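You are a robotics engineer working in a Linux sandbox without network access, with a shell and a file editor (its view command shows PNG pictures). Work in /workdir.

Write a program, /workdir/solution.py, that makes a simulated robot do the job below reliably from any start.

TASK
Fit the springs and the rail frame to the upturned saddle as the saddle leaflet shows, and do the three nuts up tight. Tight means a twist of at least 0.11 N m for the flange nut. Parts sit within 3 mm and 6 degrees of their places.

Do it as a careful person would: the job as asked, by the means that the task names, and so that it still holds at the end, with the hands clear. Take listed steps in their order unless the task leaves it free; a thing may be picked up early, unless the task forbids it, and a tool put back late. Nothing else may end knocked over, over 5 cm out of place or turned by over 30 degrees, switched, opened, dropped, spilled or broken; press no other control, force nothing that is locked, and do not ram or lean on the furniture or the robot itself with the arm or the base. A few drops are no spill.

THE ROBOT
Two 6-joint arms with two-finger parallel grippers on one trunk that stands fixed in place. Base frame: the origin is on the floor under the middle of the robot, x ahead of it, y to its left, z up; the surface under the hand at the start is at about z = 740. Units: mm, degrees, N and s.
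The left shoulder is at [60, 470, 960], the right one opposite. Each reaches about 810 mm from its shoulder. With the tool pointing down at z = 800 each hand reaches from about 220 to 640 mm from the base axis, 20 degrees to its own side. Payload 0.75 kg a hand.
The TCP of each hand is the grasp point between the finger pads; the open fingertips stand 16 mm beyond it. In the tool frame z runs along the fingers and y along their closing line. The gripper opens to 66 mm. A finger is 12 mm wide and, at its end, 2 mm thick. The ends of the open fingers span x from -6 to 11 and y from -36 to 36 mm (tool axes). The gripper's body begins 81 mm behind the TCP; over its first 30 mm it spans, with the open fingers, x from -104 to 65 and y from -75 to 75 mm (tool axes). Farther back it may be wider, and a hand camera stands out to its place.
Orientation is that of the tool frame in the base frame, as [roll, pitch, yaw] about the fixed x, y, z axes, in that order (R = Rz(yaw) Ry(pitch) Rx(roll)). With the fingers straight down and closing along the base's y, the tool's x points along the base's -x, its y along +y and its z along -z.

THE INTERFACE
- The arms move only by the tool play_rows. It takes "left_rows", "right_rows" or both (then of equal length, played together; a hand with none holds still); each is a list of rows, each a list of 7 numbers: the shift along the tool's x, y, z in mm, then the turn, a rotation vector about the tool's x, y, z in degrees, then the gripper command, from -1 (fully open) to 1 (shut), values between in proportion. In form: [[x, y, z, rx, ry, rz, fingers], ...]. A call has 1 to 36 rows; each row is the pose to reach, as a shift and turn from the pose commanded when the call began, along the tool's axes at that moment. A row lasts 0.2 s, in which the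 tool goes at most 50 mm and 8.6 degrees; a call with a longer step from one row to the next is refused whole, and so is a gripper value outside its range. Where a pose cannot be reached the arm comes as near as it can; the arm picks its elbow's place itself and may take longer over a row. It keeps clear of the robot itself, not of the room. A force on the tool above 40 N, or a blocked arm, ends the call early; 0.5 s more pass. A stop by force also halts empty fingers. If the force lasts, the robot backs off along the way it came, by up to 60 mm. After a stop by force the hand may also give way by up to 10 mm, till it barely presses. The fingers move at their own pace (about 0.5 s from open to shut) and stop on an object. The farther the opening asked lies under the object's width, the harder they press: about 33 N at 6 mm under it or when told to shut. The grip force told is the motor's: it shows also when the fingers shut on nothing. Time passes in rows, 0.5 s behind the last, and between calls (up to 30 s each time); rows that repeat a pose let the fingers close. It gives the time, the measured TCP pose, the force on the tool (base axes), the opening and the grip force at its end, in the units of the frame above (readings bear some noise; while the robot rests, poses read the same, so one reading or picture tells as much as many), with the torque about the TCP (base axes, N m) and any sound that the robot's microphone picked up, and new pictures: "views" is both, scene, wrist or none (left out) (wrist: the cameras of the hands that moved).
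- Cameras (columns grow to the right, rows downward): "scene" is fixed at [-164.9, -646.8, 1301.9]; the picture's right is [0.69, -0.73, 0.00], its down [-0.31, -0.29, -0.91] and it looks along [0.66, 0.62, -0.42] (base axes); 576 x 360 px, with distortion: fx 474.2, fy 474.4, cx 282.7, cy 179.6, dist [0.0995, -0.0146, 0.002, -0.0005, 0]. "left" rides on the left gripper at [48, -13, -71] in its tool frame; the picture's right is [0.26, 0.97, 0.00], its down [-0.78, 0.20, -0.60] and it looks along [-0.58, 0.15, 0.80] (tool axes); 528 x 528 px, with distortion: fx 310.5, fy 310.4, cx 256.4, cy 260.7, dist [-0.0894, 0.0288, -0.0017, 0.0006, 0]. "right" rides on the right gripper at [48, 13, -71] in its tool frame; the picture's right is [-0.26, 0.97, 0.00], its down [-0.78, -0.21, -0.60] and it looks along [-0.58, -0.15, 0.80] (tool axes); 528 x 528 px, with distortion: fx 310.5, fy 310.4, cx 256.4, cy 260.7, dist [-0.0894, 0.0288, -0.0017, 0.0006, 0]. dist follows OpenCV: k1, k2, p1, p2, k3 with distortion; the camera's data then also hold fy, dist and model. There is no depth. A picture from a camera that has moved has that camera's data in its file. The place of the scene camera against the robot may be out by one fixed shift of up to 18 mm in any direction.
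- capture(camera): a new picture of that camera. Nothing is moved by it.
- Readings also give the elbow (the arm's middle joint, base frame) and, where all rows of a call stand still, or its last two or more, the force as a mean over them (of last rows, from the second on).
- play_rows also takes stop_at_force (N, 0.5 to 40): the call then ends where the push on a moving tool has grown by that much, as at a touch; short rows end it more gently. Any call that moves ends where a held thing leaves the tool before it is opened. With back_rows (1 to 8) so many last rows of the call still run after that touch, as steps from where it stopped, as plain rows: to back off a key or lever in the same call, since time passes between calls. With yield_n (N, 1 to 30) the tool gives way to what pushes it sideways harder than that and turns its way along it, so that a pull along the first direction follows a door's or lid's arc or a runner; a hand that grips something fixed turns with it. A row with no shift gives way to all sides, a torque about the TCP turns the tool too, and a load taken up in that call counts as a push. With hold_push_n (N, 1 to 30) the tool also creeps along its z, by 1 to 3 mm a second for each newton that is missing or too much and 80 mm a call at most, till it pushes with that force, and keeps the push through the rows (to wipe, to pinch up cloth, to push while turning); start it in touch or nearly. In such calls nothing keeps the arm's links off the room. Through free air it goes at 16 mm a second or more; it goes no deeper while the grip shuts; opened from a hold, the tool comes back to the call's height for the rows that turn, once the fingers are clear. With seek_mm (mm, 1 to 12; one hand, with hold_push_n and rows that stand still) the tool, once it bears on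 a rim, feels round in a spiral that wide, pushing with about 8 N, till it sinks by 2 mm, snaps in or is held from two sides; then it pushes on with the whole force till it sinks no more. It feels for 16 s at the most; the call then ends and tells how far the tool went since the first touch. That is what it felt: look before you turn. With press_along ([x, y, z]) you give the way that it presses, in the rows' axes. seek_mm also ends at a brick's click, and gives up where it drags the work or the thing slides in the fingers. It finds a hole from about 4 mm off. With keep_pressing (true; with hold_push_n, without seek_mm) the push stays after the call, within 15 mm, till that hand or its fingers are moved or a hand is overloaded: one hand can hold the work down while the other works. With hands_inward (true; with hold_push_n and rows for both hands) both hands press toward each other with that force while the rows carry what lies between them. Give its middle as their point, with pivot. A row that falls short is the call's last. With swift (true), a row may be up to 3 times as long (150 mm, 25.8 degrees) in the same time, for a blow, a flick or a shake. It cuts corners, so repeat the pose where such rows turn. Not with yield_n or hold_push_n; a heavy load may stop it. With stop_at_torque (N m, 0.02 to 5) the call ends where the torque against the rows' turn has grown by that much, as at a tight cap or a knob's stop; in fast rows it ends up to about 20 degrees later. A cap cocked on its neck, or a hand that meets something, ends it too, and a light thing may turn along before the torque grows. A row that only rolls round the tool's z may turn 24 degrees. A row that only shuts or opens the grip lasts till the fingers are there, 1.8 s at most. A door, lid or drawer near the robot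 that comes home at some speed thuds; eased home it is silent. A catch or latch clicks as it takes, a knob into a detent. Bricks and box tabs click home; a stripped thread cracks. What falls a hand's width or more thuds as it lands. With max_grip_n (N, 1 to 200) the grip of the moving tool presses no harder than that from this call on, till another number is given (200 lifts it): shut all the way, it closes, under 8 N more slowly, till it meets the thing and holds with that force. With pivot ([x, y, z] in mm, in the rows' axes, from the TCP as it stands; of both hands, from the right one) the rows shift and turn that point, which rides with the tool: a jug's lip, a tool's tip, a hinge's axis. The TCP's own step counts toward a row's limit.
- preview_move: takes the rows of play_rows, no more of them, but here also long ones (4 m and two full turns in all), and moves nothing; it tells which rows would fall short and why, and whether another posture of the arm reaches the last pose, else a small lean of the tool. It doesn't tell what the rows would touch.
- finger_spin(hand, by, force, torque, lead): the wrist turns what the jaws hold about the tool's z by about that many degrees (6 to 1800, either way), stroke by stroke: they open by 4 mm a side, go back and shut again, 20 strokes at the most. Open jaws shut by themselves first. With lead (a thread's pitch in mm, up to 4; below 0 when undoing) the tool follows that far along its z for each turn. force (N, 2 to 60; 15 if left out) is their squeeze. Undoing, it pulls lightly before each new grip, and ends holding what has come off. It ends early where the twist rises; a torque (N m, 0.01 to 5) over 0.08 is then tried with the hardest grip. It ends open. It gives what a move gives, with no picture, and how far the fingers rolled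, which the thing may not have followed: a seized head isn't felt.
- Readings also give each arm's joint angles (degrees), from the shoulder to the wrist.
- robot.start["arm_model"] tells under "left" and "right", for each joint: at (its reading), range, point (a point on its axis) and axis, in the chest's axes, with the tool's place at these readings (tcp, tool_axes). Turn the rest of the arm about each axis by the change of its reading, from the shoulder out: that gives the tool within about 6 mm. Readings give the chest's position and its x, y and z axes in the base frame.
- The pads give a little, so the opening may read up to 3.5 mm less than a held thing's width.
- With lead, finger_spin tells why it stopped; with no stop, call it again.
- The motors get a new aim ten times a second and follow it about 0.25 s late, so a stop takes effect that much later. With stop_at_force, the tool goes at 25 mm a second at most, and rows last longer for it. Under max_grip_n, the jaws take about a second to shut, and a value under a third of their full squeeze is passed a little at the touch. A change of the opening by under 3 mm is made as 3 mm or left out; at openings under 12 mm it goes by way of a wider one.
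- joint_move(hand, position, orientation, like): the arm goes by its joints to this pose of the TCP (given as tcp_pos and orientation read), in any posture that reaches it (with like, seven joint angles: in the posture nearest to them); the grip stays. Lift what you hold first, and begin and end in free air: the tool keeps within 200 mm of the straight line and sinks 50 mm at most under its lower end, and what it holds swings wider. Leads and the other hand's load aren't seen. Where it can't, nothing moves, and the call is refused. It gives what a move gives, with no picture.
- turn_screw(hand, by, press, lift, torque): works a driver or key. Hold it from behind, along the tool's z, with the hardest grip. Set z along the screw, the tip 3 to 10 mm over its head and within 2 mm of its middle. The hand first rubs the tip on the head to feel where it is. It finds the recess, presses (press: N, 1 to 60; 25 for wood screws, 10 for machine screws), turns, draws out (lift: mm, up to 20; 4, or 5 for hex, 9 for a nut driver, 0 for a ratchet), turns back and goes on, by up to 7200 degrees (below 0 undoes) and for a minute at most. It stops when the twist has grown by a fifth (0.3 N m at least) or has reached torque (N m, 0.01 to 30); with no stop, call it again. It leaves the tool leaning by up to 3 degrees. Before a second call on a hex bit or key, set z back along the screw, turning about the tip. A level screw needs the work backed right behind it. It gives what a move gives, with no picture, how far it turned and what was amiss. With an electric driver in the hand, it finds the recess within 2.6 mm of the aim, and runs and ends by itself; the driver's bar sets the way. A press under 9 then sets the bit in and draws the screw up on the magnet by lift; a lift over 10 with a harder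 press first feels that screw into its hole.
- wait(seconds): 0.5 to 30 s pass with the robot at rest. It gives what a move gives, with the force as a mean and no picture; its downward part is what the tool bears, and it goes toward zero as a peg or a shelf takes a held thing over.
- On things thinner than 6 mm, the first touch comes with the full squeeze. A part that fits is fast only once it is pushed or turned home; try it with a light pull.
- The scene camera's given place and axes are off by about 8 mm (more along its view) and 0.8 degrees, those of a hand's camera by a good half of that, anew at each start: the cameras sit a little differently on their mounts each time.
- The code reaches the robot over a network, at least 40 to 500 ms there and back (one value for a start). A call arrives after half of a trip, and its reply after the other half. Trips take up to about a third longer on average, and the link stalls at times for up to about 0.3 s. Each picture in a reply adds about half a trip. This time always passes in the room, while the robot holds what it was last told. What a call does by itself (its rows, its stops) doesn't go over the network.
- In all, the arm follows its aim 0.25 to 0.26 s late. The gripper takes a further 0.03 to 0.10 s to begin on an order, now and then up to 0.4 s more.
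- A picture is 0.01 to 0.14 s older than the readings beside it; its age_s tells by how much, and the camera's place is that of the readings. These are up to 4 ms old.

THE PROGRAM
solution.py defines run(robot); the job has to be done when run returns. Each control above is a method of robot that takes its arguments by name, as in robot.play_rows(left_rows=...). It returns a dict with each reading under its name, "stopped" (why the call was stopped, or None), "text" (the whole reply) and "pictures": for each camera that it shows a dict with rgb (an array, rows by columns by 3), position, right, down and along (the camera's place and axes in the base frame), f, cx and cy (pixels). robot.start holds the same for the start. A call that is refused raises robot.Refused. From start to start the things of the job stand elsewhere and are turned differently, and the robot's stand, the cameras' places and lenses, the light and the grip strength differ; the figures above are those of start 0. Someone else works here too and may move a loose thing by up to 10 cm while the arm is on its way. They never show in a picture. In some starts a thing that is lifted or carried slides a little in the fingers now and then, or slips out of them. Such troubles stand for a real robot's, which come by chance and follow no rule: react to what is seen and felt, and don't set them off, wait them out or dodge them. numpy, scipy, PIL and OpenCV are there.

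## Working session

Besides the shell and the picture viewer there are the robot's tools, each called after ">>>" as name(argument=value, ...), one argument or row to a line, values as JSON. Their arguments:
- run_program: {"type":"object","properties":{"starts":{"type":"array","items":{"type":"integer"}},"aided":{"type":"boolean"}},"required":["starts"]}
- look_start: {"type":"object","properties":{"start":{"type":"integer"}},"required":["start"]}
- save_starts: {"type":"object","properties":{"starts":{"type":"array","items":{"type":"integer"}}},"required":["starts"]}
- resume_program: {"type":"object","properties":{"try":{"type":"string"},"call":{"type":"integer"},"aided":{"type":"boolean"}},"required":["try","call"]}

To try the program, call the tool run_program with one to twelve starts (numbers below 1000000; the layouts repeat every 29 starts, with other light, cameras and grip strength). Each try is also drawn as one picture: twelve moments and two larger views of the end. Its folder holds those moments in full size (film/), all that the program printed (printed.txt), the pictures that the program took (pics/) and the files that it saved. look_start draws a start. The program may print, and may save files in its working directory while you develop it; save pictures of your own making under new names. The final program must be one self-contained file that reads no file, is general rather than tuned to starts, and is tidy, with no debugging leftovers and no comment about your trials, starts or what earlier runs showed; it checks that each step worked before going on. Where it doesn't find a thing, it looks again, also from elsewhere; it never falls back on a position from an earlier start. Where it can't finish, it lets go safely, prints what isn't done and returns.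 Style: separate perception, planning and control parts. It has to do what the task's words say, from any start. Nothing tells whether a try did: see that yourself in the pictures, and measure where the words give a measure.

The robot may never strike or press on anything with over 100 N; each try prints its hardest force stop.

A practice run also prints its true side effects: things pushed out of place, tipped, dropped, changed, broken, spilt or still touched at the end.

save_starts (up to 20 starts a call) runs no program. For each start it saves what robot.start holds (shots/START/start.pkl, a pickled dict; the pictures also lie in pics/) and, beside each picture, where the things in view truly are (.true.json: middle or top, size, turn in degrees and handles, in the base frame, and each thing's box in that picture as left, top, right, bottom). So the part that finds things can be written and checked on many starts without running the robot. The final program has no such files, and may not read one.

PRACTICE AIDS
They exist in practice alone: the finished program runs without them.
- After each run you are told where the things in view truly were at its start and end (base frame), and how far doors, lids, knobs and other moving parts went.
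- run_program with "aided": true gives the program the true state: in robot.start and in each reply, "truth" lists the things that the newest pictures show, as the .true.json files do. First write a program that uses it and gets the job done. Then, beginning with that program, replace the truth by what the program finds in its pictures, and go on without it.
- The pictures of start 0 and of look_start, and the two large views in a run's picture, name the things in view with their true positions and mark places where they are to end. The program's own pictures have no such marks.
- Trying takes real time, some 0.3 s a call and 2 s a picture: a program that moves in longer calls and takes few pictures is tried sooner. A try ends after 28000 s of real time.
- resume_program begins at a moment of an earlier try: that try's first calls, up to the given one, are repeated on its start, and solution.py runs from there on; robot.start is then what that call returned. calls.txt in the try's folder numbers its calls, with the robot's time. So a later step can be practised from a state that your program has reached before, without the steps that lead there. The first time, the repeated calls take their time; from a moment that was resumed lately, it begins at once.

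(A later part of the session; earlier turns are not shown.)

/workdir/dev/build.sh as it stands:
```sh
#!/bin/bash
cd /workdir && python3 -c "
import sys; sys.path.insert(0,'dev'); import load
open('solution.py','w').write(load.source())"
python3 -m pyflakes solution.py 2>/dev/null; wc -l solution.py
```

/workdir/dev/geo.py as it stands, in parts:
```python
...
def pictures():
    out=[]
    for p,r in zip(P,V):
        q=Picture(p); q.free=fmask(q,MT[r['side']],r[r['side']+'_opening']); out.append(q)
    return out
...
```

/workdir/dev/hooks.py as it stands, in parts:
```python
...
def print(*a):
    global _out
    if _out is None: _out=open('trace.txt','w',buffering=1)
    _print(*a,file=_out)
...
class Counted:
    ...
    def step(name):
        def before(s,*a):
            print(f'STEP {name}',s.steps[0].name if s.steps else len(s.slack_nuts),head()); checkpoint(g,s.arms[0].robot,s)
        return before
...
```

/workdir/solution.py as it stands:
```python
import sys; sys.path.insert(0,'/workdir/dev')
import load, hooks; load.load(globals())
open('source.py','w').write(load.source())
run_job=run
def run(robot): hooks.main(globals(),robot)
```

```bash
cd /workdir && cat src/85_handling.py src/87_nuts.py
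```

```text
# ======================================================================================
# Control: taking a part and putting it in its place
# ======================================================================================


class Handling:
    """One arm's work on one part, along a planned move."""

    # How far a part may sit off in the fingers, along and about the tool's axes: as taken, and after a slide.
    # A slide cannot be seen on a spring, which looks the same a coil further on, or on the small nut.
    USUAL_PLAY = [(1.0, 0.4, 1.0, 1.0, 2.5, 1.0), (3.0, 0.5, 3.0, 1.5, 8.0, 3.0)]
    PLAY = {NUT: [(0.6, 0.4, 0.5, 1.0, 1.0, 1.0)],
            **dict.fromkeys((LARGE_SPRING, NOSE_SPRING), [(0.3, 0.4, 0.3, 0.8, 0.3, 0.3)])}

    def __init__(self, move):
        self.move, self.arm, self.scene, self.part = move, move.arm, move.arm.scene, move.source.part
        self.kind, self.grips = self.part.kind, move.source.grips
        self.steady_hold, self.anchor, self.place = None, None, None
        self.aimed = move.source.where @ move.grip      # the tool's pose at the berth in hand

    # ---- taking

    def take(self):
        arm, part, grip = self.arm, self.part, self.move.grip
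        part.pose = self.move.source.where
        arm.grip = -1.0
        self._resight(arm.travel(within_reach(arm, self._before_grip(55)), 25, look=True), 4.0)
        arm.grip = grip_for(self.grips.opening)
        cover = part.surface()[0][:, 2].max() - carry(part.pose @ grip, FINGERTIP)[2]
        self._resight(arm.go(self._before_grip(np.clip(cover + 5, 10, 18)), step=15, look=True), 1.5, close=True)
        target = part.pose @ grip
        for attempt in range(3):
            arm.go(target, step=8, learn=attempt == 0)
            if length((inverse(target) @ arm.tool)[:3, 3] * (0.8, 0.5, 1)) < 1.5:
                break
        arm.set_opening(0)
        self.scene.loose.remove(part)
        arm.held, arm.hold = part, inverse(arm.tool) @ part.pose
        arm.hold[1, 3] = inverse(grip)[1, 3]
        self.steady_hold = arm.hold
        self._check_grip()
        self._find_in_hand(arm.rise(30, look=True))

    def _before_grip(self, distance):
        """The tool that far from its grip: along the part's own axis if it stands, even aslant, else straight above."""
        way = self.part.pose[:3, 2] if self.part.pose[2, 2] > 0.7 else Z_AXIS
        return shifted(self.part.pose @ self.move.grip, distance * way)

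    def _resight(self, picture, doubt, close=False):
        fit = self.scene.pin_down(self.part, [picture], doubt)
        standing_spring = not self.part.sharp and not self.part.lying
        glinting = 0.2 if self.kind is NUT and self.part.lying else 0.1 * (close and standing_spring)
        if fit.share < self.part.least_share - glinting:
            raise Setback(f"the {self.kind.name} is not where it was")
        if self.part.sharp or standing_spring or unit(fit.pose[:3, 3] - picture.eye)[2] < -0.75:
            self.part.pose = fit.pose

    @property
    def gripped(self):
        return self.arm.held is self.part and -4.5 < self.arm.opening - self.grips.width < 3.0

    def _check_grip(self):
        if not self.gripped:
            raise Setback(f"the {self.kind.name} is not held rightly")

    def _find_in_hand(self, picture):
        """Measures how the part sits in the fingers, also if it has slid. Tells whether it was seen there."""
        arm = self.arm
        self._check_grip()
        tool = picture.pose @ inverse(arm.mount)
        where = tool @ nudged(arm.hold, 0.5 * twist_between(arm.hold, self.steady_hold))

        def fit_within(sigmas):
            spread = np.kron(np.eye(2), tool[:3, :3]) * sigmas
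            spread[:3] += np.radians(np.cross(spread[3:].T, where[:3, 3] - carry(tool, FINGERTIP))).T
            return fit_body(self.part.at(where), [picture], self.scene.bodies(), spread)

        fits = [fit_within(sigmas) for sigmas in self.PLAY.get(self.kind, self.USUAL_PLAY)]
        near, wide = fits[0], fits[-1]
        if wide.share > max(near.share + 0.12, self.kind.least_share) and wide.support > near.support:
            arm.hold = self.steady_hold = inverse(tool) @ wide.pose
        elif near.share > 0.8 * self.kind.least_share:
            arm.hold = inverse(tool) @ near.pose
        return max(near.share, wide.share) > 0.7 * self.kind.least_share

    # ---- putting

    def put_on(self, step):
        """Puts the part on the saddle and lets go. Gives a picture of the place."""
        self._head_for(self.scene.saddle, self.move.goal, step.gates[0] - step.drop + 18)
        step.tried = True
        for gate in step.gates:
            self._thread(gate - step.drop)
        self._lower(4.0)
        self._let_go()
        self.scene.saddle_touched()
        return self.arm.rise(35, look=True)

    def set_down(self, goal):
        """Stands the part on the board."""
        self._head_for(self.scene.board, goal, 40)
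        self._align(9, 4.0)
        self._lower(1.0)
        self._let_go()
        self.scene.loose.append(self.part)
        self._resight(self.arm.rise(45, look=True), 2.0)

    def tip_out(self):
        """Lets the part go aslant just over the board, so that it falls on its other side."""
        self._head_for(self.scene.board, self.move.goal, 30)
        self.arm.go(self._tool_for(0), step=10)
        self._let_go()
        self.arm.rise(45)

    def _head_for(self, anchor, goal, height):
        self.anchor, self.place = anchor, inverse(anchor.pose) @ goal
        self.place = pose(self.place[:3, 3], turn(swing(self.place[:3, 2], Z_AXIS) * (anchor is self.scene.saddle))
                          @ self.place[:3, :3])
        self.aimed = goal @ self.move.grip
        self.arm.travel(self._tool_for(height * Z_AXIS), 12)

    def _goal(self, shift):
        return shifted(self.anchor.pose @ self.place, shift)

    def _tool_for(self, shift):
        return within_reach(self.arm, self._goal(shift) @ inverse(self.arm.hold))

    @property
    def _where(self):
        return self.arm.tool @ self.arm.hold

    @property
    def _offset(self):
        """Of the held part from its place."""
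        return self._where[:3, 3] - self._goal(0)[:3, 3]

    @property
    def _height(self):
        """Over its place, of whichever eye of the held part is the last to get onto its stud."""
        eyes = np.array(EYES.get(self.kind, [(0, 0, 0)]), float)
        return float(np.max((carry(self._where, eyes) - carry(self._goal(0), eyes))[:, 2] + eyes[:, 2]))

    def _align(self, height, tolerance, line=lambda height: height * Z_AXIS):
        """Brings the part to about a height over its place, and there onto a line that leads to it."""
        arm = self.arm
        picture = arm.go(self._tool_for(line(height)), step=10, look=True)
        for tries_left in range(5, -1, -1):
            self._find_in_hand(picture)
            miss = twist_between(self._where, self._goal(line(self._offset[2])))
            twist = miss[5] if self.kind.period > 60 else 0.0
            posed = -2.5 < self._offset[2] - height < 4 and length(miss[3:5]) < 3
            if (posed and length(np.r_[miss[:2], twist]) < tolerance) or not tries_left:
                break
            if posed and length(miss[:2]) < 4:
                picture = arm.nudge(self._where[:3, 3], miss[:3], twist)
            else:
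                picture = arm.go(self._tool_for(line(height)), step=10, look=True)
        if length(miss[:2]) > tolerance + 3:
            raise Setback(f"the {self.kind.name} cannot be brought over its place")

    def _thread(self, gate):
        """Gets the part over what it meets at the height `gate`, trying round about if it does not go."""
        arm, ahead = self.arm, bearing(-self.arm.tool[:3, 0])
        tolerance, search, passed, play = (0.7, 1.1, 3.5, 4.5) if self.part.sharp else (1.2, 2.2, 2.3, 7.0)
        for aside in [np.zeros(3)] + [search * spin(2, ahead + angle)[:, 0] for angle in (0, 180, 60, 240, 120, 300)]:
            way = arm.dip_way(self._goal(gate * Z_AXIS)[:3, 3])
            self._align(gate + 4.5, tolerance, lambda height: aside + (gate - 1) * Z_AXIS + (gate - 1 - height) * way)
            seen = self._dip(self._height - gate + 9)
            if seen and -passed <= self._height - gate < -1.2:
                seen = self._dip(8)
            if seen and self._height < gate - passed and length(self._offset[:2]) < play:
                return
            arm.rise(gate + 8 - self._offset[2])
        raise Setback(f"the {self.kind.name} does not go onto its stud")

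    def _dip(self, depth):
        self.scene.saddle_touched()
        return self._find_in_hand(self.arm.dip(self._where[:3, 3], depth))

    def _lower(self, slack):
        """Lowers the part to its place, pushing a little more if it stops short."""
        for push in (0, 4):
            if self._offset[2] > slack * (0.5 if push == 0 else 1):
                self.scene.saddle_touched()
                self._find_in_hand(self.arm.go(self._tool_for(-push * Z_AXIS), step=6, learn=False, look=True))

    def _let_go(self):
        arm = self.arm
        self.part.pose = self._where
        arm.follow([arm.joints, arm.joints], learn=False)
        arm.set_opening(self.grips.opening)
        arm.held = None
# ======================================================================================
# Control: running a nut down its stud and tightening it
# ======================================================================================


class Tightening:
    """Turns a nut in strokes about its stud, taking a fresh grip on its flats for each."""

    SEATED, FIRM, TIGHT = 0.13, 0.18, 0.25      # N m; a reading holds up to 0.1 of the wrist's own friction

    def __init__(self, strokes, nut):
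        self.strokes, self.nut, self.arm, self.scene = strokes, nut, strokes.arm, strokes.arm.scene
        tip = min(STUD_TIPS, key=lambda tip: length((tip - nut.place[:3, 3])[:2]))
        self.seat, self.aside, self.yaw, self.prisings = tip[2] - NUT_SEATS, np.zeros(3), strokes.first, 0

    def run(self):
        self._approach()
        sweep, turned, misses = self.strokes.first - self.strokes.last, 0.0, 0
        while turned < 12 * 360 and misses < 8:
            start, careful = self.yaw, self._height < 1.3 * NUT_LEAD
            end = max(self.strokes.last, start - 120) if careful else self.strokes.last
            whole = self._stroke(end, 7.0 if careful else 9.0 + 0.035 * sweep)
            on_flats = NUT_FLATS - 1.5 < self.arm.opening < NUT_FLATS + 3.2
            turned += start - self.yaw
            if on_flats:
                self._nut_turned(start - self.yaw)
            else:
                misses += 1
                self._move_nut(1.5 if self.arm.opening > NUT_FLATS else -1.0, 0)
            if whole and on_flats:
                self._swing_back(look=careful or turned // 200 != (turned - start + self.yaw) // 200)
            else:
                self._withdraw()
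                self._approach()
                if not whole and self._tighten():
                    return self._check_height(self._withdraw(look=True))
                misses += not whole
        raise Setback("a flange nut does not come tight")

    # ---- where the nut is

    @property
    def _height(self):
        return self.nut.place[2, 3] - self.seat

    def _move_nut(self, rise, yaw):
        place = self.nut.place
        z = np.clip(place[2, 3] + rise, self.seat, self.seat + NUT_SEATS - NUT_SLIDES + 1)
        self.nut.place = flat_pose(*place[:2, 3], z, bearing(place[:3, 0]) + yaw)
        self.nut.pose = self.scene.saddle.pose @ self.nut.place

    def _nut_turned(self, angle):
        self._move_nut(-NUT_LEAD * angle / 360, self.yaw + 30 - bearing(self.nut.pose[:3, 0]))

    def _sight(self, picture, yaw_doubt):
        fit = fit_body(self.nut, [picture], self.scene.bodies(but=self.nut), np.diag([0.8, 0.8, 0.5, 0.5, 0.5, yaw_doubt]))
        if fit.share > 0.4:
            twist = twist_between(self.nut.pose, fit.pose)
            self.aside = 0.6 * twist[:3] * (1, 1, 0)
            self._move_nut(0, twist[5])

    def _check_height(self, picture):
        where = self.scene.find_on_saddle(self.nut, [picture])
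        if where is not None and where[2, 3] - self.scene.saddle.pose[2, 3] - self.seat > 5.5:
            self._move_nut(where[2, 3] - self.nut.pose[2, 3] - 1.5, 0)
            raise Setback("a flange nut is stuck above its seat")

    def _first_flats(self):
        """The first yaw in the hand's swing at which the fingers lie on two flats."""
        first = self.strokes.first + self.strokes.SPARE
        return first - (first - bearing(self.nut.pose[:3, 0]) - 30) % 60

    # ---- moves

    def _tool(self, yaw, height=0.0):
        return pinch(self.nut.pose[:3, 3] + self.aside + (self.strokes.DEPTH + height) * Z_AXIS, yaw, self.strokes.pitch)

    def _arc(self, end, rise=0.0):
        shares = np.linspace(0, 1, 2 + int(abs(end - self.yaw) / 4))[1:]
        return [self.arm.joints] + [self.arm.joints_for(self._tool(self.yaw + share * (end - self.yaw), share * rise))
                                    for share in shares]

    def _approach(self):
        arm = self.arm
        arm.grip, self.yaw = grip_for(self.strokes.OPENING), self._first_flats()
        arm.travel(self._tool(self.yaw, 24), 8)
        self._sight(arm.go(self._tool(self.yaw, 11), step=8, look=True), 15.0)
        self.yaw = self._first_flats()
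        arm.go(self._tool(self.yaw), step=5)
        self._centre()

    def _centre(self):
        for _ in range(2):
            target = self._tool(self.yaw)
            if length((inverse(target) @ self.arm.tool)[:3, 3] * (1, 0.6, 1)) > 2.3:
                self.arm.go(target, step=5, learn=False)

    def _stroke(self, end, swing_step):
        """Grips and turns. Tells whether the nut gave way all along."""
        middle = (self.yaw + end) / 2
        whole = self.arm.follow(self._arc(end, -NUT_LEAD * (self.yaw - end) / 360), swing_step=swing_step, opening=0,
                                learn=False, swift=True, stop_at_torque=self.SEATED)
        self.yaw = middle + wrapped(bearing(-self.arm.tool[:3, 0]) - middle)
        self.scene.saddle_touched()
        return whole

    def _swing_back(self, look):
        start = self._first_flats()
        if not self.arm.follow(self._arc(start), swing_step=18, opening=self.strokes.OPENING, look=look, swift=True):
            raise Setback(f"the {self.arm.side} arm was stopped at a flange nut")
        self.yaw = start
        if look:
            self._sight(self.arm.see(), 3.0)
        self._centre()

    def _withdraw(self, look=False):
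        self.arm.set_opening(self.strokes.OPENING)
        return self.arm.rise(22, look)

    def _tighten(self):
        """Turns on by small steps. Tells whether the nut is tight.

        It is when the twist is high, or when it prises the hardest grip open: once under a firm twist, or time after time.
        """
        arm, twists, openings = self.arm, [0.0], []
        arm.set_opening(0)
        self.scene.saddle_touched()
        while len(twists) < 20 and self.yaw > self.strokes.last - 6 and abs(arm.opening - NUT_FLATS) < 1.5:
            arm.turn_on(arm.joints_for(self._tool(self.yaw - 3)) - arm.joints_for(self._tool(self.yaw)))
            self.yaw -= 3
            twists.append(arm.twist)
            openings.append(arm.opening)
            steady, prised = np.mean(twists[-2:]), arm.opening - min(openings)
            self.prisings += arm.opening >= NUT_FLATS + 1.5 and prised > 0.9 and max(twists) > self.SEATED
            if steady > self.TIGHT or (steady > self.FIRM and prised > 0.45) or self.prisings > 3:
                self._nut_turned(0)
                return True
            if len(twists) > 7 and np.mean(twists[-4:]) < 0.06:
                break
        self._nut_turned(3 * len(openings))
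        self._withdraw()
        self._approach()
        return False
```

```bash
cd /workdir && dev/build.sh && cat > dev/unused.py <<'EOF'
import ast, re, collections
src = open('solution.py').read()
tree = ast.parse(src)
used = collections.Counter()
for n in ast.walk(tree):
    if isinstance(n, ast.Name) and isinstance(n.ctx, ast.Load): used[n.id] += 1
    if isinstance(n, ast.Attribute) and isinstance(n.ctx, ast.Load): used[n.attr] += 1
for n in ast.walk(tree):
    if isinstance(n, (ast.FunctionDef, ast.ClassDef)) and not used[n.name] and not n.name.startswith('__'): print('unused def', n.name, n.lineno)
    if isinstance(n, (ast.Import, ast.ImportFrom)):
        for a in n.names:
            if not used[(a.asname or a.name).split('.')[0]]: print('unused import', a.name)
    if isinstance(n, ast.Name) and isinstance(n.ctx, ast.Store) and not used[n.id] and n.id != '_': print('unused name', n.id, n.lineno)
    if isinstance(n, ast.Attribute) and isinstance(n.ctx, ast.Store) and not used[n.attr]: print('unused attr', n.attr, n.lineno)
for f in ast.walk(tree):
    if isinstance(f, ast.FunctionDef):
        loads = {n.id for n in ast.walk(f) if isinstance(n, ast.Name) and isinstance(n.ctx, ast.Load)}
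        for a in f.args.args:
            if a.arg not in loads and a.arg != 'self': print('unused arg', f.name, a.arg, f.lineno)
        for n in ast.walk(f):
            if isinstance(n, ast.Name) and isinstance(n.ctx, ast.Store) and n.id not in loads and n.id != '_': print('unused local', f.name, n.id, n.lineno)
print('longest line', max(len(l) for l in src.splitlines()))
for w in ('open(', 'truth', 'pickle', 'TODO', 'debug', 'trial', 'earlier', 'start 0', 'print('):
    for i, l in enumerate(src.splitlines(), 1):
        if w in l: print(w, i, l.strip()[:130])
EOF
python3 dev/unused.py; head -30 solution.py; cat dev/load.py
```

```text
2637 solution.py
unused arg strike eye 216
longest line 131
print( 2405 print(f"Setback: {setback}.")
print( 2630 print(f"Setback: {setback}.")
print( 2637 print("Not done: " + "; ".join(undone) + "." if undone else "The saddle is assembled and its three nuts are tight.")
import copy
import itertools
from collections import namedtuple
from functools import cached_property

import cv2
import numpy as np
from scipy.interpolate import CubicSpline
from scipy.linalg import block_diag
from scipy.spatial import ConvexHull
from scipy.spatial.transform import Rotation


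# ======================================================================================
# Geometry (mm and degrees; a pose is a 4 x 4 matrix)
# ======================================================================================

X_AXIS, Y_AXIS, Z_AXIS = np.eye(3)


def unit(v):
    v = np.asarray(v, float)
    return v / np.maximum(np.linalg.norm(v, axis=-1, keepdims=True), 1e-9)


def length(v):
    return float(np.linalg.norm(v))


def turn(rotvec):
import glob,sys
def source(upto='99'):
    return ''.join(open(f).read() for f in sorted(glob.glob('/workdir/src/*.py')) if f.split('/')[-1][:2]<=upto)
def load(g,upto='99'):
    for f in sorted(glob.glob('/workdir/src/*.py')):
        if f.split('/')[-1][:2]<=upto: exec(compile(open(f).read(),f,'exec'),g)
```

```bash
cd /workdir && cat src/70_planning.py src/80_arm.py | head -c 29000
```

```text
# ======================================================================================
# Planning: where the tool goes
# ======================================================================================

DOWN = np.diag([-1.0, 1.0, -1.0])
LEAST_ELBOW = 24.0


def tool_at(tip, yaw, pitch=0.0):
    """The tool with its fingertips at a point, pointing down and by `pitch` toward `yaw`."""
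    rotation = spin(2, yaw) @ spin(1, -pitch) @ DOWN
    return pose(tip - rotation @ FINGERTIP, rotation)


def raised(poses, height):
    return pose((0, 0, height)) @ poses


def excess(values, scale):
    return (np.maximum(values, 0) / scale) ** 2


def strain(arm, tools):
    """How awkward a pose, or each of a stack of poses, is for an arm: 0 is easy, infinite out of reach."""
    joints = arm.joints_for(tools)
    room = np.minimum(joints - arm.linkage.low, arm.linkage.high - joints)
    _, _, elbow, forearm, wrist, roll = joints.T
    on_base = inverse(arm.errors.base) @ tools
    corners = on_base[..., :3, :3] @ arm.hand.corners.T + on_base[..., :3, 3:]
    off_stand = np.maximum(corners[..., 0, :] - STAND_FRONT, corners[..., 2, :] - STAND_TOP).min(-1)
    reachable = (elbow > LEAST_ELBOW) & (wrist > 14) & (room.min(-1) > 4) & (np.abs(forearm) < 110) & (off_stand > 10)
    cost = excess(45 - elbow, 20) + excess(40 - wrist, 15) + excess(30 - room[..., 5], 25) + (roll / 150) ** 2
    return np.where(reachable, cost + excess(28 - off_stand, 10), np.inf)


def outward(arm, point):
    return bearing(np.subtract(point, arm.shoulder))


def viewpoint(arm, point, distance, turn_by=0.0, lean=-5.0):
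    """A pose from which the hand's camera sees the point well clear of the fingers."""
    def option(pitch):
        rotation = tool_at(np.zeros(3), outward(arm, point) + turn_by, pitch)[:3, :3]
        tool = pose(point - rotation @ (arm.mount[:3, 3] * (1, 0, 1) + distance * unit((-0.36, 0, 0.93))), rotation)
        return strain(arm, tool) + ((pitch - lean) / 20) ** 2, tool

    cost, tool = min((option(pitch) for pitch in range(-10, 46, 5)), key=lambda entry: entry[0])
    return tool if np.isfinite(cost) else None


def straight_path(arm, start, end):
    """Joint angles along a straight line of the fingertips. The wrist turns the way its joints allow."""
    first, last = arm.joints_for(start), arm.joints_for(end)
    tips = carry(start, FINGERTIP), carry(end, FINGERTIP)
    count = 2 + int(max(length(tips[1] - tips[0]) / 8, np.abs(last - first).max() / 2))
    twist = twist_between(start, end)
    path = []
    for share in np.linspace(0, 1, count):
        blend = first + share * (last - first)
        near = length(twist[3:]) < 20 and abs(last[5] - first[5]) < 90
        rotation = turn(share * twist[3:]) @ start[:3, :3] if near else arm.tool_for(blend)[:3, :3]
        joints = arm.joints_for(pose(tips[0] + share * (tips[1] - tips[0]) - rotation @ FINGERTIP, rotation))
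        usable = np.abs(joints - blend)[3:].max() < 45 and joints[2] > 12 and abs(joints[5]) < 174
        if not usable:
            return [first + share * (last - first) for share in np.linspace(0, 1, count)]
        path.append(joints)
    return path


def paced(linkage, path, step, swing_step):
    """The path cut into rows of at most so many mm and degrees, with a soft start and end."""
    tools = [linkage.tool(joints) for joints in path]
    twists = np.array([twist_between(a, b) for a, b in zip(tools, tools[1:])])
    costs = np.maximum(np.linalg.norm(twists[:, :3], axis=1) / step, np.linalg.norm(twists[:, 3:], axis=1) / swing_step)
    marks = np.r_[0, np.cumsum(costs + 1e-9)]
    speeds = next(speeds for speeds in (np.minimum(np.minimum(0.45 * np.arange(1, n + 1), 0.3 * np.arange(n, 0, -1)), 1)
                                        for n in itertools.count(1)) if speeds.sum() >= marks[-1])
    stops = np.cumsum(speeds) / speeds.sum() * marks[-1]
    return np.array([np.interp(stops, marks, column) for column in np.transpose(path)]).T


# ======================================================================================
# Planning: grips, room for the hand, and ways over the obstacles
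# ======================================================================================

TIP_HALF_WIDTH = 5.5


def finger_points(corners, opening):
    return np.concatenate([(corners + shift) * mirror for mirror, shift in finger_frames(opening)])


def clearance(hand, tool, openings, balls, between=np.False_):
    """The least gap from the hand to the balls. The fingers ignore those under them or marked as `between`."""
    local = carry(inverse(tool), balls[:, :3])
    gaps = [hull.distance(local) - balls[:, 3] for hull in hand.hulls]
    lowest = carry(tool, finger_points(FINGER_CORNERS[0], openings[0]))[:, 2].min()
    outer = (balls[:, 2] + balls[:, 3] > lowest - 0.8) & ~between
    for opening in openings:
        folded = np.c_[local[outer, 0], np.abs(local[outer, 1]) - opening / 2, local[outer, 2]]
        gaps += [hull.distance(folded) - balls[outer, 3] for hull in FINGER_HULLS]
    return float(np.concatenate(gaps + [[100.0]]).min())


def floor_gaps(tools, opening):
    """How high the fingers and the hand's body are over the board or the table, for each of a stack of poses."""
    def gaps(points):
        points = points @ tools[:, :3, :3].transpose(0, 2, 1) + tools[:, None, :3, 3]
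        return (points[..., 2] - floor_height(points)).min(1)

    return gaps(finger_points(FINGER_CORNERS[0], opening)), gaps(np.r_[HANDS["left"].corners, HANDS["right"].corners])


def pinch(point, yaw, pitch):
    """The tool with the lowest corner of its fingertips level with a point between them."""
    return tool_at(point + TIP_HALF_WIDTH * abs(np.sin(np.radians(pitch))) * Z_AXIS, yaw, pitch)


class Grips:
    """The ways to take a kind of part, as tool poses in its frame.

    spots: where it may be pinched, each with a cost. Grips of one family hold the part alike; `flats` are
    the yaws at which the fingers can close on it; leaning fingers reach `past` the spot.
    """

    def __init__(self, kind, width, spots, yaws=range(0, 360, 15), pitches=range(0, 41, 5), flats=None, own=None, past=0):
        self.width, self.opening = width, width + (18 if kind.evidence == "coil" else 12)
        tools, costs, families, usable = [], [], [], []
        for (index, (point, cost)), yaw, pitch in itertools.product(enumerate(spots), yaws, pitches):
            tool = pinch(point, yaw, pitch) @ pose(past * abs(np.sin(np.radians(pitch))) * Z_AXIS)
            if own is None or min(clearance(hand, tool, (width, self.opening), own) for hand in HANDS.values()) > 1:
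                tools.append(tool)
                costs.append(cost + min((pitch / 25) ** 2, 3.0) + (2.5 if past and pitch < -5 else 0.0))
                families.append((index, pitch, yaw % kind.period if kind.period > 60 else 0))
                usable.append(flats is None or yaw in flats)
        self.tools, self.costs, self.usable = np.array(tools), np.array(costs), np.array(usable)
        self.family = np.unique(families, axis=0, return_inverse=True)[1].ravel()

    def best_of_families(self, costs):
        best = np.full((self.family.max() + 1, len(costs)), np.inf)
        np.minimum.at(best, self.family, costs.T)
        return best.T


class Berth:
    """A pose at which a part is taken or left, going straight up or down by `rise`.

    costs: of each grip for each arm; taking, leaving: the least of each family for each arm.
    """

    def __init__(self, arms, part, where, rise=40.0, grips=None):
        self.arms, self.part, self.where, self.grips = arms, part, where, grips or GRIPS[part.kind]
        self.tools, self.examined = where @ self.grips.tools, False
        fingers, body = floor_gaps(self.tools, self.grips.opening)
        low = np.where((body > 4) & (fingers > -1), excess(14 - body, 5), np.inf)
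        askew = excess(np.abs(self.tools[:, 2, 1]) - 0.15, 0.12)        # one finger higher than the other
        self._set_costs(np.array([strain(arm, self.tools) + strain(arm, raised(self.tools, rise)) for arm in arms])
                        + low + askew + self.grips.costs / 2)

    def _set_costs(self, costs):
        self.costs, self.taking_costs = costs, np.where(self.grips.usable, costs, np.inf)
        self.leaving, self.taking = (self.grips.best_of_families(each) for each in (costs, self.taking_costs))

    def examine(self, scene):
        """Counts the want of room for the hand, and failures of like grips, into the costs."""
        kind, openings, balls = self.part.kind, (self.grips.width, self.grips.opening), scene.obstacles(but=self.part)
        apart = np.linalg.norm(balls[:, :2] - self.where[:2, 3], axis=1)
        near = (apart < 230) & (balls[:, 2] + balls[:, 3] > self.where[2, 3] - 25)
        beneath = apart[near] < (kind.radius + 3 if kind.period <= 60 and self.where[2, 2] > 0.7 else 0)
        balls, crowding = balls[near], np.full(self.costs.shape, np.inf)
        for which, index in np.argwhere(self.costs < min(self.costs.min() + 8, 15)):
            hand, tool = self.arms[which].hand, self.tools[index]
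            gap = min(clearance(hand, raised(tool, z), openings, balls, beneath) for z in (0, 14))
            failures = sum(arm is self.arms[which] and length(twist_between(tool, failed) / (40, 40, 40, 22, 22, 22)) < 1
                           for arm, failed in scene.shunned)
            crowding[which, index] = excess(12 - gap, 5) + excess(2 - gap, 1) + 2 * failures if gap > -1.5 else np.inf
        self._set_costs(self.costs + crowding)
        self.examined = True
        return self

    def grip(self, costs, family):
        return self.grips.tools[np.argmin(np.where(self.grips.family == family, costs, np.inf))]


def on_axis(*levels):
    return [(z * Z_AXIS, cost) for z, cost in levels]


SPRING_PITCHES = [*range(-40, 66, 5), 80, 90]
GRIPS = {
    LOWER_CUP: Grips(LOWER_CUP, 42, on_axis((-3.5, 0), (0.4, 2))),
    UPPER_CUP: Grips(UPPER_CUP, 42, on_axis((2, 0))),
    LARGE_SPRING: Grips(LARGE_SPRING, 39, on_axis((34, 0), (44, 1)), pitches=SPRING_PITCHES, past=5),
    NOSE_SPRING: Grips(NOSE_SPRING, 23.5, on_axis((20, 0), (31, 1)), range(0, 360, 10), SPRING_PITCHES, past=5),
    BRACE: Grips(BRACE, 16, on_axis((-3.5, 0), (0.4, 2)), (0, 180), range(-20, 46, 5)),
    NUT: Grips(NUT, NUT_FLATS, on_axis((3.5, 0)), pitches=range(0, 31, 5), flats=range(30, 360, 60)),
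    FRAME: Grips(FRAME, 28.8, [(TUBE * (1, 1, 0) + z * Z_AXIS, cost) for z, cost in ((6, 0), (14.5, 0.5))],
                 range(0, 360, 10), range(-15, 41, 5), own=np.c_[Body(FRAME.solids[:-1], np.eye(4)).surface()])}
TIPPING_GRIPS = {
    LOWER_CUP: Grips(LOWER_CUP, 42, on_axis((-3.5, 0), (0.4, 2)), pitches=(-40, -35)),
    UPPER_CUP: Grips(UPPER_CUP, 42, on_axis((2, 0)), pitches=(-40, -35)),
    NUT: Grips(NUT, 18, on_axis((-3.3, 0)), range(0, 360, 10), (55, 60, 65, 70, 85, 100, 115, 140, 145, 150), past=6.5)}


class Move:
    """The best way for one arm to carry a part from one berth to another."""

    def __init__(self, source, target):
        totals = source.taking + target.leaving
        which, self.family = np.unravel_index(np.argmin(totals), totals.shape)
        self.arm, self.source, self.target = source.arms[which], source, target
        self.grip = source.grip(source.taking_costs[which], self.family)
        self.goal = self.goal_at(target)

    def goal_at(self, berth):
        """The part's pose at a berth; a round part may be turned to suit the arm."""
        return berth.where @ berth.grip(berth.costs[berth.arms.index(self.arm)], self.family) @ inverse(self.grip)


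def free_poses(scene, part, attitudes, margin, count):
    """Some poses, with these attitudes, at which the part has nothing but the board beneath it and around it."""
    skyline, outline = Skyline(scene.obstacles(but=part), margin), part.at(np.eye(4)).surface()[0][::3]

    def free(where):
        points = carry(where, outline)
        return (np.all(np.abs(points[:, :2]) < BOARD_HALF + 4 - margin) and not floor_height(points).any()
                and skyline.shortfall(points * (1, 1, 0)) <= margin)

    poses = [shifted(attitude, (x, y, 0)) for attitude in attitudes for x in range(-132, 133, 12) for y in range(-340, 341, 17)]
    shuffled = (poses[index] for index in np.random.default_rng(0).permutation(len(poses)))
    return itertools.islice(filter(free, shuffled), count)


def rests(scene, source):
    """Berths on free parts of the board where the part from a berth can be set down."""
    part, kind = source.part, source.part.kind
    yaws = range(0, kind.period, 20) if kind.period > 60 else [0]
    groups = [[flat_pose(0, 0, 0, yaw) @ (FRAME_LYING if kind is FRAME else np.eye(4)) for yaw in yaws]]
    if part.lying:
        groups.append([tilted(kind, (0, 0, kind.radius), 90, yaw) for yaw in range(0, 360, 30)])
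    return [Berth(source.arms, part, where, grips=source.grips)
            for attitudes in groups for where in free_poses(scene, part, attitudes, 8.0, 120)]


def cheapest_route(scene, layers):
    """The cost and the berths of the cheapest route through one berth of each layer."""
    for _ in range(25):
        costs, routes = np.zeros(len(layers[-1])), [[berth] for berth in layers[-1]]
        for here, there in reversed(list(zip(layers, layers[1:]))):
            onward = np.array([berth.leaving.ravel() for berth in there]) + costs[:, None]
            totals = np.array([berth.taking.ravel() for berth in here]) + onward.min(0)
            nexts = onward.argmin(0)[totals.argmin(1)]
            costs, routes = totals.min(1), [[berth] + routes[index] for berth, index in zip(here, nexts)]
        route = routes[costs.argmin()]
        if np.isinf(costs.min()) or all(berth.examined for berth in route):
            return costs.min(), route
        for berth in {berth for berth in route if not berth.examined}:
            berth.examine(scene)
    return cheapest_route(scene, [[berth for berth in layer if berth.examined] for layer in layers])


def plan_move(scene, arms, parts, where, rise):
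    """The first move that brings one of the parts toward a pose, and whether it gets there; None if none does."""
    detour, best_cost, best = 4.0, np.inf, None
    ends = [([Berth(arms, part, start).examine(scene) for start in part.like_poses()],
             [Berth(arms, part, where, rise).examine(scene)]) for part in parts]
    for stops in range(3):
        for sources, targets in ends:
            if best_cost > detour * stops + 1.5:
                between = [rests(scene, sources[0])] * stops if stops else []
                cost, route = cheapest_route(scene, [sources, *between, targets]) if all(between) else (np.inf, None)
                if cost + detour * stops < best_cost:
                    best_cost, best = cost + detour * stops, (Move(*route[:2]), stops == 0)
    return best


def plan_tipping(scene, arms, parts):
    """The first move toward turning one of the parts over; None if there is none.

    A hand that leans back pinches its flange, swings forward as far as the board allows and lets it go aslant.
    """
    best_cost, best = np.inf, None
    for part in parts:
        tilt, height = (max(angle_between(part.pose[:3, 2], Z_AXIS) - 88, 10), 16) if part.kind is NUT else (112, 40)
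        attitudes = [tilted(part.kind, (0, 0, height), tilt, yaw) for yaw in range(0, 360, 20)]
        source, *targets = [Berth(arms, part, where, grips=TIPPING_GRIPS[part.kind])
                            for where in [part.pose, *free_poses(scene, part, attitudes, 20.0, 300)]]
        source.examine(scene)
        for layers in ([[source], targets], [[source], rests(scene, source), targets]):
            cost, route = cheapest_route(scene, layers) if all(layers) else (np.inf, None)
            cost += 3 * part.seated + 6 * len(layers)
            if cost < best_cost:
                best_cost, best = cost, Move(*route[:2])
    return best


class Strokes:
    """The best way to turn a nut: an arm whose hand leans by `pitch` and swings clockwise from `first` to `last`."""

    DEPTH, SPARE, OPENING = 4.0, 12, 27.0       # the fingertips over the nut's foot; spare yaw at both ends

    def __init__(self, scene, arms, nut):
        self.cost, balls = np.inf, scene.obstacles(but=nut)
        foot = nut.pose[:3, 3] - (NUT_SEATS - NUT_SLIDES) * Z_AXIS
        beneath = np.linalg.norm(balls[:, :2] - foot[:2], axis=1) < 15
        for arm, pitch in itertools.product(arms, range(0, 40, 3)):
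            yaws = outward(arm, foot) + np.arange(168, -169, -6)
            tools = np.array([pinch(foot + self.DEPTH * Z_AXIS, yaw, pitch) for yaw in yaws])
            costs = np.maximum(strain(arm, tools), strain(arm, raised(tools, 20)))
            for index in np.flatnonzero(np.isfinite(costs)):
                costs[index] += excess(6 - clearance(arm.hand, tools[index], (self.OPENING,), balls, beneath), 2)
            for sweep in (60, 120, 180, 240, 300):
                windows = np.lib.stride_tricks.sliding_window_view(costs, (sweep + 2 * self.SPARE) // 6 + 1).max(1)
                cost = windows.min() + 240 / sweep + (pitch / 20) ** 2 + pitch * sweep / 1500
                if cost < self.cost:
                    self.cost, self.arm, self.pitch = cost, arm, pitch
                    self.first = yaws[windows.argmin()] - self.SPARE
                    self.last = self.first - sweep


class Skyline:
    """The height of whatever stands within a margin of each place."""

    CELL, LOW, SHAPE = 4.0, np.array([-420.0, -720.0]), (220, 360)

    def __init__(self, balls, margin, least=0.0):
        heights = np.full(self.SHAPE, least, np.float32)
        np.maximum.at(heights, self._cells(balls), balls[:, 2] + balls[:, 3])
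        size = 2 * int((margin + 6) / self.CELL) + 1
        self.heights = cv2.dilate(heights, cv2.getStructuringElement(cv2.MORPH_ELLIPSE, (size, size))) + margin

    def _cells(self, points):
        return tuple(np.clip(np.rint((points[:, :2] - self.LOW) / self.CELL).astype(int), 0, np.array(self.SHAPE) - 1).T)

    def shortfall(self, points):
        return float((self.heights[self._cells(points)] - points[:, 2]).max())


def hand_points(hand, opening):
    """Points all over the lower side of the hand."""
    def edges(corners):
        return np.concatenate([along(a, b, 14) for a, b in itertools.combinations(corners, 2)] + [corners])

    return np.concatenate([finger_points(edges(corners), opening) for corners in FINGER_CORNERS]
                          + [edges(corners) for corners in hand.pieces])


def way_over(arm, end, balls, margin):
    """Joint angles from where the arm is to a pose, arching over the obstacles with what it holds."""
    points = hand_points(arm.hand, arm.opening)
    if arm.held:
        points = np.r_[points, arm.held.at(arm.hold).surface()[0]]
    tools = np.array([arm.tool_for(joints) for joints in straight_path(arm, arm.tool, end)])
    skyline = Skyline(balls, margin, LARGE_SPRING.height - 5)
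    heights = np.array([tool[2, 3] + max(skyline.shortfall(carry(tool, points)), 0) for tool in tools])
    heights = np.minimum(np.maximum.accumulate(heights), np.maximum.accumulate(heights[::-1])[::-1])
    run = np.r_[0, np.cumsum(np.linalg.norm(np.diff(tools[:, :2, 3], axis=0), axis=1))]
    heights = np.maximum(heights, (heights - 1.5 * np.abs(run[:, None] - run)).max(1))
    tools = [within_reach(arm, raised(tool, height - tool[2, 3])) for tool, height in zip(tools, heights)]
    return [arm.joints, *(arm.joints_for(tool) for tool in tools), arm.joints_for(end)]


def within_reach(arm, tool):
    """The pose, leaned outward about the fingertips as far as the arm needs to reach it."""
    tip = carry(tool, FINGERTIP)
    axis = np.cross(unit((tip - arm.shoulder) * (1, 1, 0)), Z_AXIS)
    leaned = (turned_about(tool, tip, angle * axis) for angle in range(0, 40))
    return next((option for option in leaned if arm.joints_for(option)[2] > LEAST_ELBOW - 4), tool)


# ======================================================================================
# Control: one arm
# ======================================================================================


class Setback(Exception):
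    """A step did not go as planned."""


def grip_for(opening):
    return float(np.clip(1 - 2 * opening / FULL_OPENING, -1, 1))


class Lag:
    """How far each joint stays behind its aim: by its sag, and by its friction while it moves."""

    SPREAD, SCATTER, MOST = 0.15, 0.2, 0.6

    def __init__(self):
        self.bias, self.doubt = np.zeros(6), np.full(6, self.SPREAD ** 2)
        self.borne, self.astray = np.zeros(6), False

    def sag(self, joints):
        upper, hand = np.cos(np.radians([joints[1], joints[1] + joints[2] + joints[4]]))
        return self.bias - self.borne + (0, -0.4 - 1.1 * upper, -0.37, 0, -0.33 * hand, 0)

    @staticmethod
    def friction(joints):
        return np.array([0.1, 0.4 + 0.5 * np.cos(np.radians(joints[1])), 0.33, 0.09, 0.17, 0.07])

    def moved(self, change):
        """What was learnt holds near one posture only."""
        kept = np.exp(-length(change[:5]) / 80)
        self.bias, self.doubt = kept * self.bias, kept ** 2 * self.doubt + (1 - kept ** 2) * self.SPREAD ** 2

    def learn(self, aim, joints, heading):
        surprise, friction = aim - joints - self.sag(joints), self.friction(joints)
        surprise -= np.where(heading != 0, heading * friction, np.clip(surprise, -friction - 0.2, friction + 0.2))
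        gain = self.doubt / (self.doubt + self.SCATTER ** 2)
        self.bias = np.clip(self.bias + gain * np.clip(surprise, -0.8, 0.8), -self.MOST, self.MOST)
        self.doubt = np.where(heading != 0, 1 - gain, 1) * self.doubt + 0.05 ** 2

    def taken_over(self, joints):
        """After a stop the robot takes the measured pose for its aim, and bears the sag by itself."""
        self.borne, self.astray = self.borne + self.sag(joints), True


class Arm:
    """Moves an arm to true poses on the board, in spite of its friction and its false readings."""

    def __init__(self, robot, side, scene):
        self.robot, self.side, self.scene = robot, side, scene
        self.linkage, self.hand = Linkage(robot.start, side), HANDS[side]
        self.mount, self.finger_views, self.wood = MOUNTS[side], [], 0.4
        self.errors, self.oriented = ArmErrors(self.linkage, self.mount, np.eye(4)), False
        self.joints = self.linkage.solve(read_pose(robot.start, side))
        self.lag, self.grip, self.held, self.hold = Lag(), -1.0, None, None
        self.aim = self.joints + self.lag.sag(self.joints)
        self._read(robot.start)

    # ---- poses

    @property
    def tool(self):
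        return self.tool_for(self.joints)

    @property
    def tip(self):
        return carry(self.tool, FINGERTIP)

    @property
    def shoulder(self):
        return carry(self.errors.base, self.linkage.shoulder)

    @property
    def twist(self):
        """The torque against a clockwise turn of the hand, in N m."""
        return -float(np.dot(self.reply[self.side + "_torque"], self.linkage.tool(self.joints)[:3, 2]))

    def tool_for(self, joints):
        return self.errors.camera(joints) @ inverse(self.mount)

    def joints_for(self, tool):
        return self.errors.joints_for(tool @ self.mount)

    # ---- calls

    def _call(self, control, **arguments):
        try:
            self._read(getattr(self.robot, control)(**arguments))
        except self.robot.Refused as refusal:
            raise Setback(f"the {self.side} arm refused a move: {refusal}") from None

    def _read(self, reply):
        joints = self.linkage.solve(read_pose(reply, self.side))
        self.errors.moved(joints - self.joints)
        self.reply, self.joints = reply, joints
        self.opening = float(reply[self.side + "_opening"])

    def _play(self, aims, **options):
        """Sends joint aims as rows. Tells whether all were played."""
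        origin = inverse(self.linkage.tool(self.aim))
        steps = [origin @ self.linkage.tool(aim) for aim in aims]
        rows = [[*map(float, step[:3, 3]), *map(float, rotvec_of(step)), self.grip] for step in steps]
        self._call("play_rows", **{self.side + "_rows": rows}, **options)
        whole = not self.reply["stopped"] and "out of reach" not in self.reply["text"]
        self.aim = np.array(aims[-1])
        if not whole:
            self.aim = self.joints.copy()
            self.lag.taken_over(self.joints)
        return whole

    def jump(self, tool):
        """Goes by the joints through free air; after that the motors' aim is known exactly."""
        joints = self.joints_for(tool)
        aim = joints + Lag().sag(joints)
        target = self.linkage.tool(aim)
        angles = Rotation.from_matrix(target[:3, :3]).as_euler("xyz", degrees=True)
        self._call("joint_move", hand=self.side, position=target[:3, 3].tolist(), orientation=angles.tolist(),
                   like=[float(angle) for angle in self.reply[self.side + "_joint angles"]])
        self.lag, self.aim = Lag(), aim

    def follow(self, path, step=30.0, swing_step=6.2, opening=None, look=False, learn=True, **options):
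        """Follows joint angles, leading each joint by its friction, and then lets the friction go slack.

        The fingers go to `opening` first. Tells whether the arm got to the end.
        """
        rows = paced(self.linkage, path, step, swing_step)
        self.lag.moved(rows[-1] - self.joints)
        heading, mark, aims = np.zeros(6), self.joints, []
        if opening is not None:
            self.grip, aims = grip_for(opening), [self.aim]
        for joints in rows:
            moving = np.abs(joints - mark) > 0.04
            heading, mark = np.where(moving, np.sign(joints - mark), heading), np.where(moving, joints, mark)
            aims.append(joints + self.lag.sag(joints) + heading * self.lag.friction(joints))
        arrival = aims[-1]
        aims += [arrival, arrival, rows[-1] + self.lag.sag(rows[-1])]
        pieces = np.array_split(aims, 1 + (len(aims) - 1) // 36)
        for piece in pieces:
            views = {"views": "wrist"} if look and piece is pieces[-1] else {}
            if not self._play(piece, **views, **options):
                return False
        if learn:
            self.lag.learn(arrival, self.joints, heading)
        return True

    def _proceed(self, path, options):
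        if not self.follow(path, **options):
            raise Setback(f"the {self.side} arm was stopped on its way")
        return self.see() if options.get("look") else None

    def go(self, tool, **options):
        """Goes along a straight line."""
        path = straight_path(self, self.tool, tool)
        if np.abs(path[-1] - path[0]).max() > 100:
            raise Setback(f"the {self.side} arm would have to swing round close to the work")
        return self._proceed(path, options)

    def travel(self, tool, margin=20.0, **options):
        """Goes to a pose over whatever is in the way."""
        return self._proceed(way_over(self, tool, self.scene.obstacles(), margin), options)

    def rise(self, height, look=False):
        """Goes up into free air, and there regains a known aim if that was lost."""
        astray = self.lag.astray
        picture = self.go(within_reach(self, raised(self.tool, height)), step=12, learn=False, look=look and not astray)
        if astray:
            self.jump(self.tool)
        return self.look() if look and astray else picture

    def _joint_slopes(self, point):
        """For each joint, how far a point of the hand shifts per degree, and the joint's axis."""
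        _, points, axes = self.linkage.chain(self.joints + self.errors.offset)
        points, axes = carry(self.errors.base, points), axes @ self.errors.base[:3, :3].T
        return np.radians(np.cross(axes, point - points)), axes

    def _move_joints(self, change, **options):
        return self._proceed([self.joints, self.joints + change], {"look": True, "learn": False, **options})

    def nudge(self, point, shift, twist=0.0):
        """Shifts a point of the hand a little sideways by the wrist alone, whose friction is least."""
        shifts, axes = self._joint_slopes(point)
        change = np.linalg.lstsq(np.c_[shifts[3:, :2], axes[3:, 2]].T, np.r_[shift[:2], twist], rcond=None)[0]
        return self._move_joints(np.r_[0, 0, 0, np.clip(change, -3, 3)])

    def dip_way(self, point):
        """Where a point of the hand goes for each mm of a dip."""
        shift = self._joint_slopes(point)[0][1]
        return shift / -shift[2]

    def dip(self, point, depth):
        """Lowers a point of the hand by the shoulder alone, so that it keeps to one arc however the joint sticks."""
        return self._move_joints(np.eye(6)[1] * depth / -self._joint_slopes(point)[0][1, 2], step=3)

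    def turn_on(self, change):
        """Moves the joints' aim on by a change, whatever holds them back."""
        return self._play([self.aim + change] * 2)

  
```

```bash
cd /workdir && python3 - <<'EOF'
p='src/10_geometry.py'; s=open(p).read()
doc='''"""Fits the cups, springs, rail frame and cross brace to an upturned saddle and tightens its three nuts.

Perception fits the outlines of known shapes to the edges in the hand cameras' pictures. That places the
parts, and also the hands, whose motor readings are several millimetres out.
Planning chooses the arm, the grip and the way for each part, by way of a rest on the board if need be.
Control carries out each move and checks it; after a setback the job looks again and retries the step.
"""

'''
if not s.startswith('"""'): open(p,'w').write(doc+s)
p='src/85_handling.py'; s=open(p).read()
open(p,'w').write(s.rstrip('\n')+'\n\n\n')
EOF
dev/build.sh && python3 dev/unused.py && python3 -c "
import re
s=open('/workdir/solution.py').read()
print([m.start() for m in re.finditer(r'[^\n]\n# ====.*\n# [A-Z]', s)])
import solution; print('imports ok')" && cp solution.py old/solution_034.py
```

```text
2647 solution.py
unused arg strike eye 224
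longest line 131
print( 2415 print(f"Setback: {setback}.")
print( 2640 print(f"Setback: {setback}.")
print( 2647 print("Not done: " + "; ".join(undone) + "." if undone else "The saddle is assembled and its three nuts are tight.")
[]
imports ok
```

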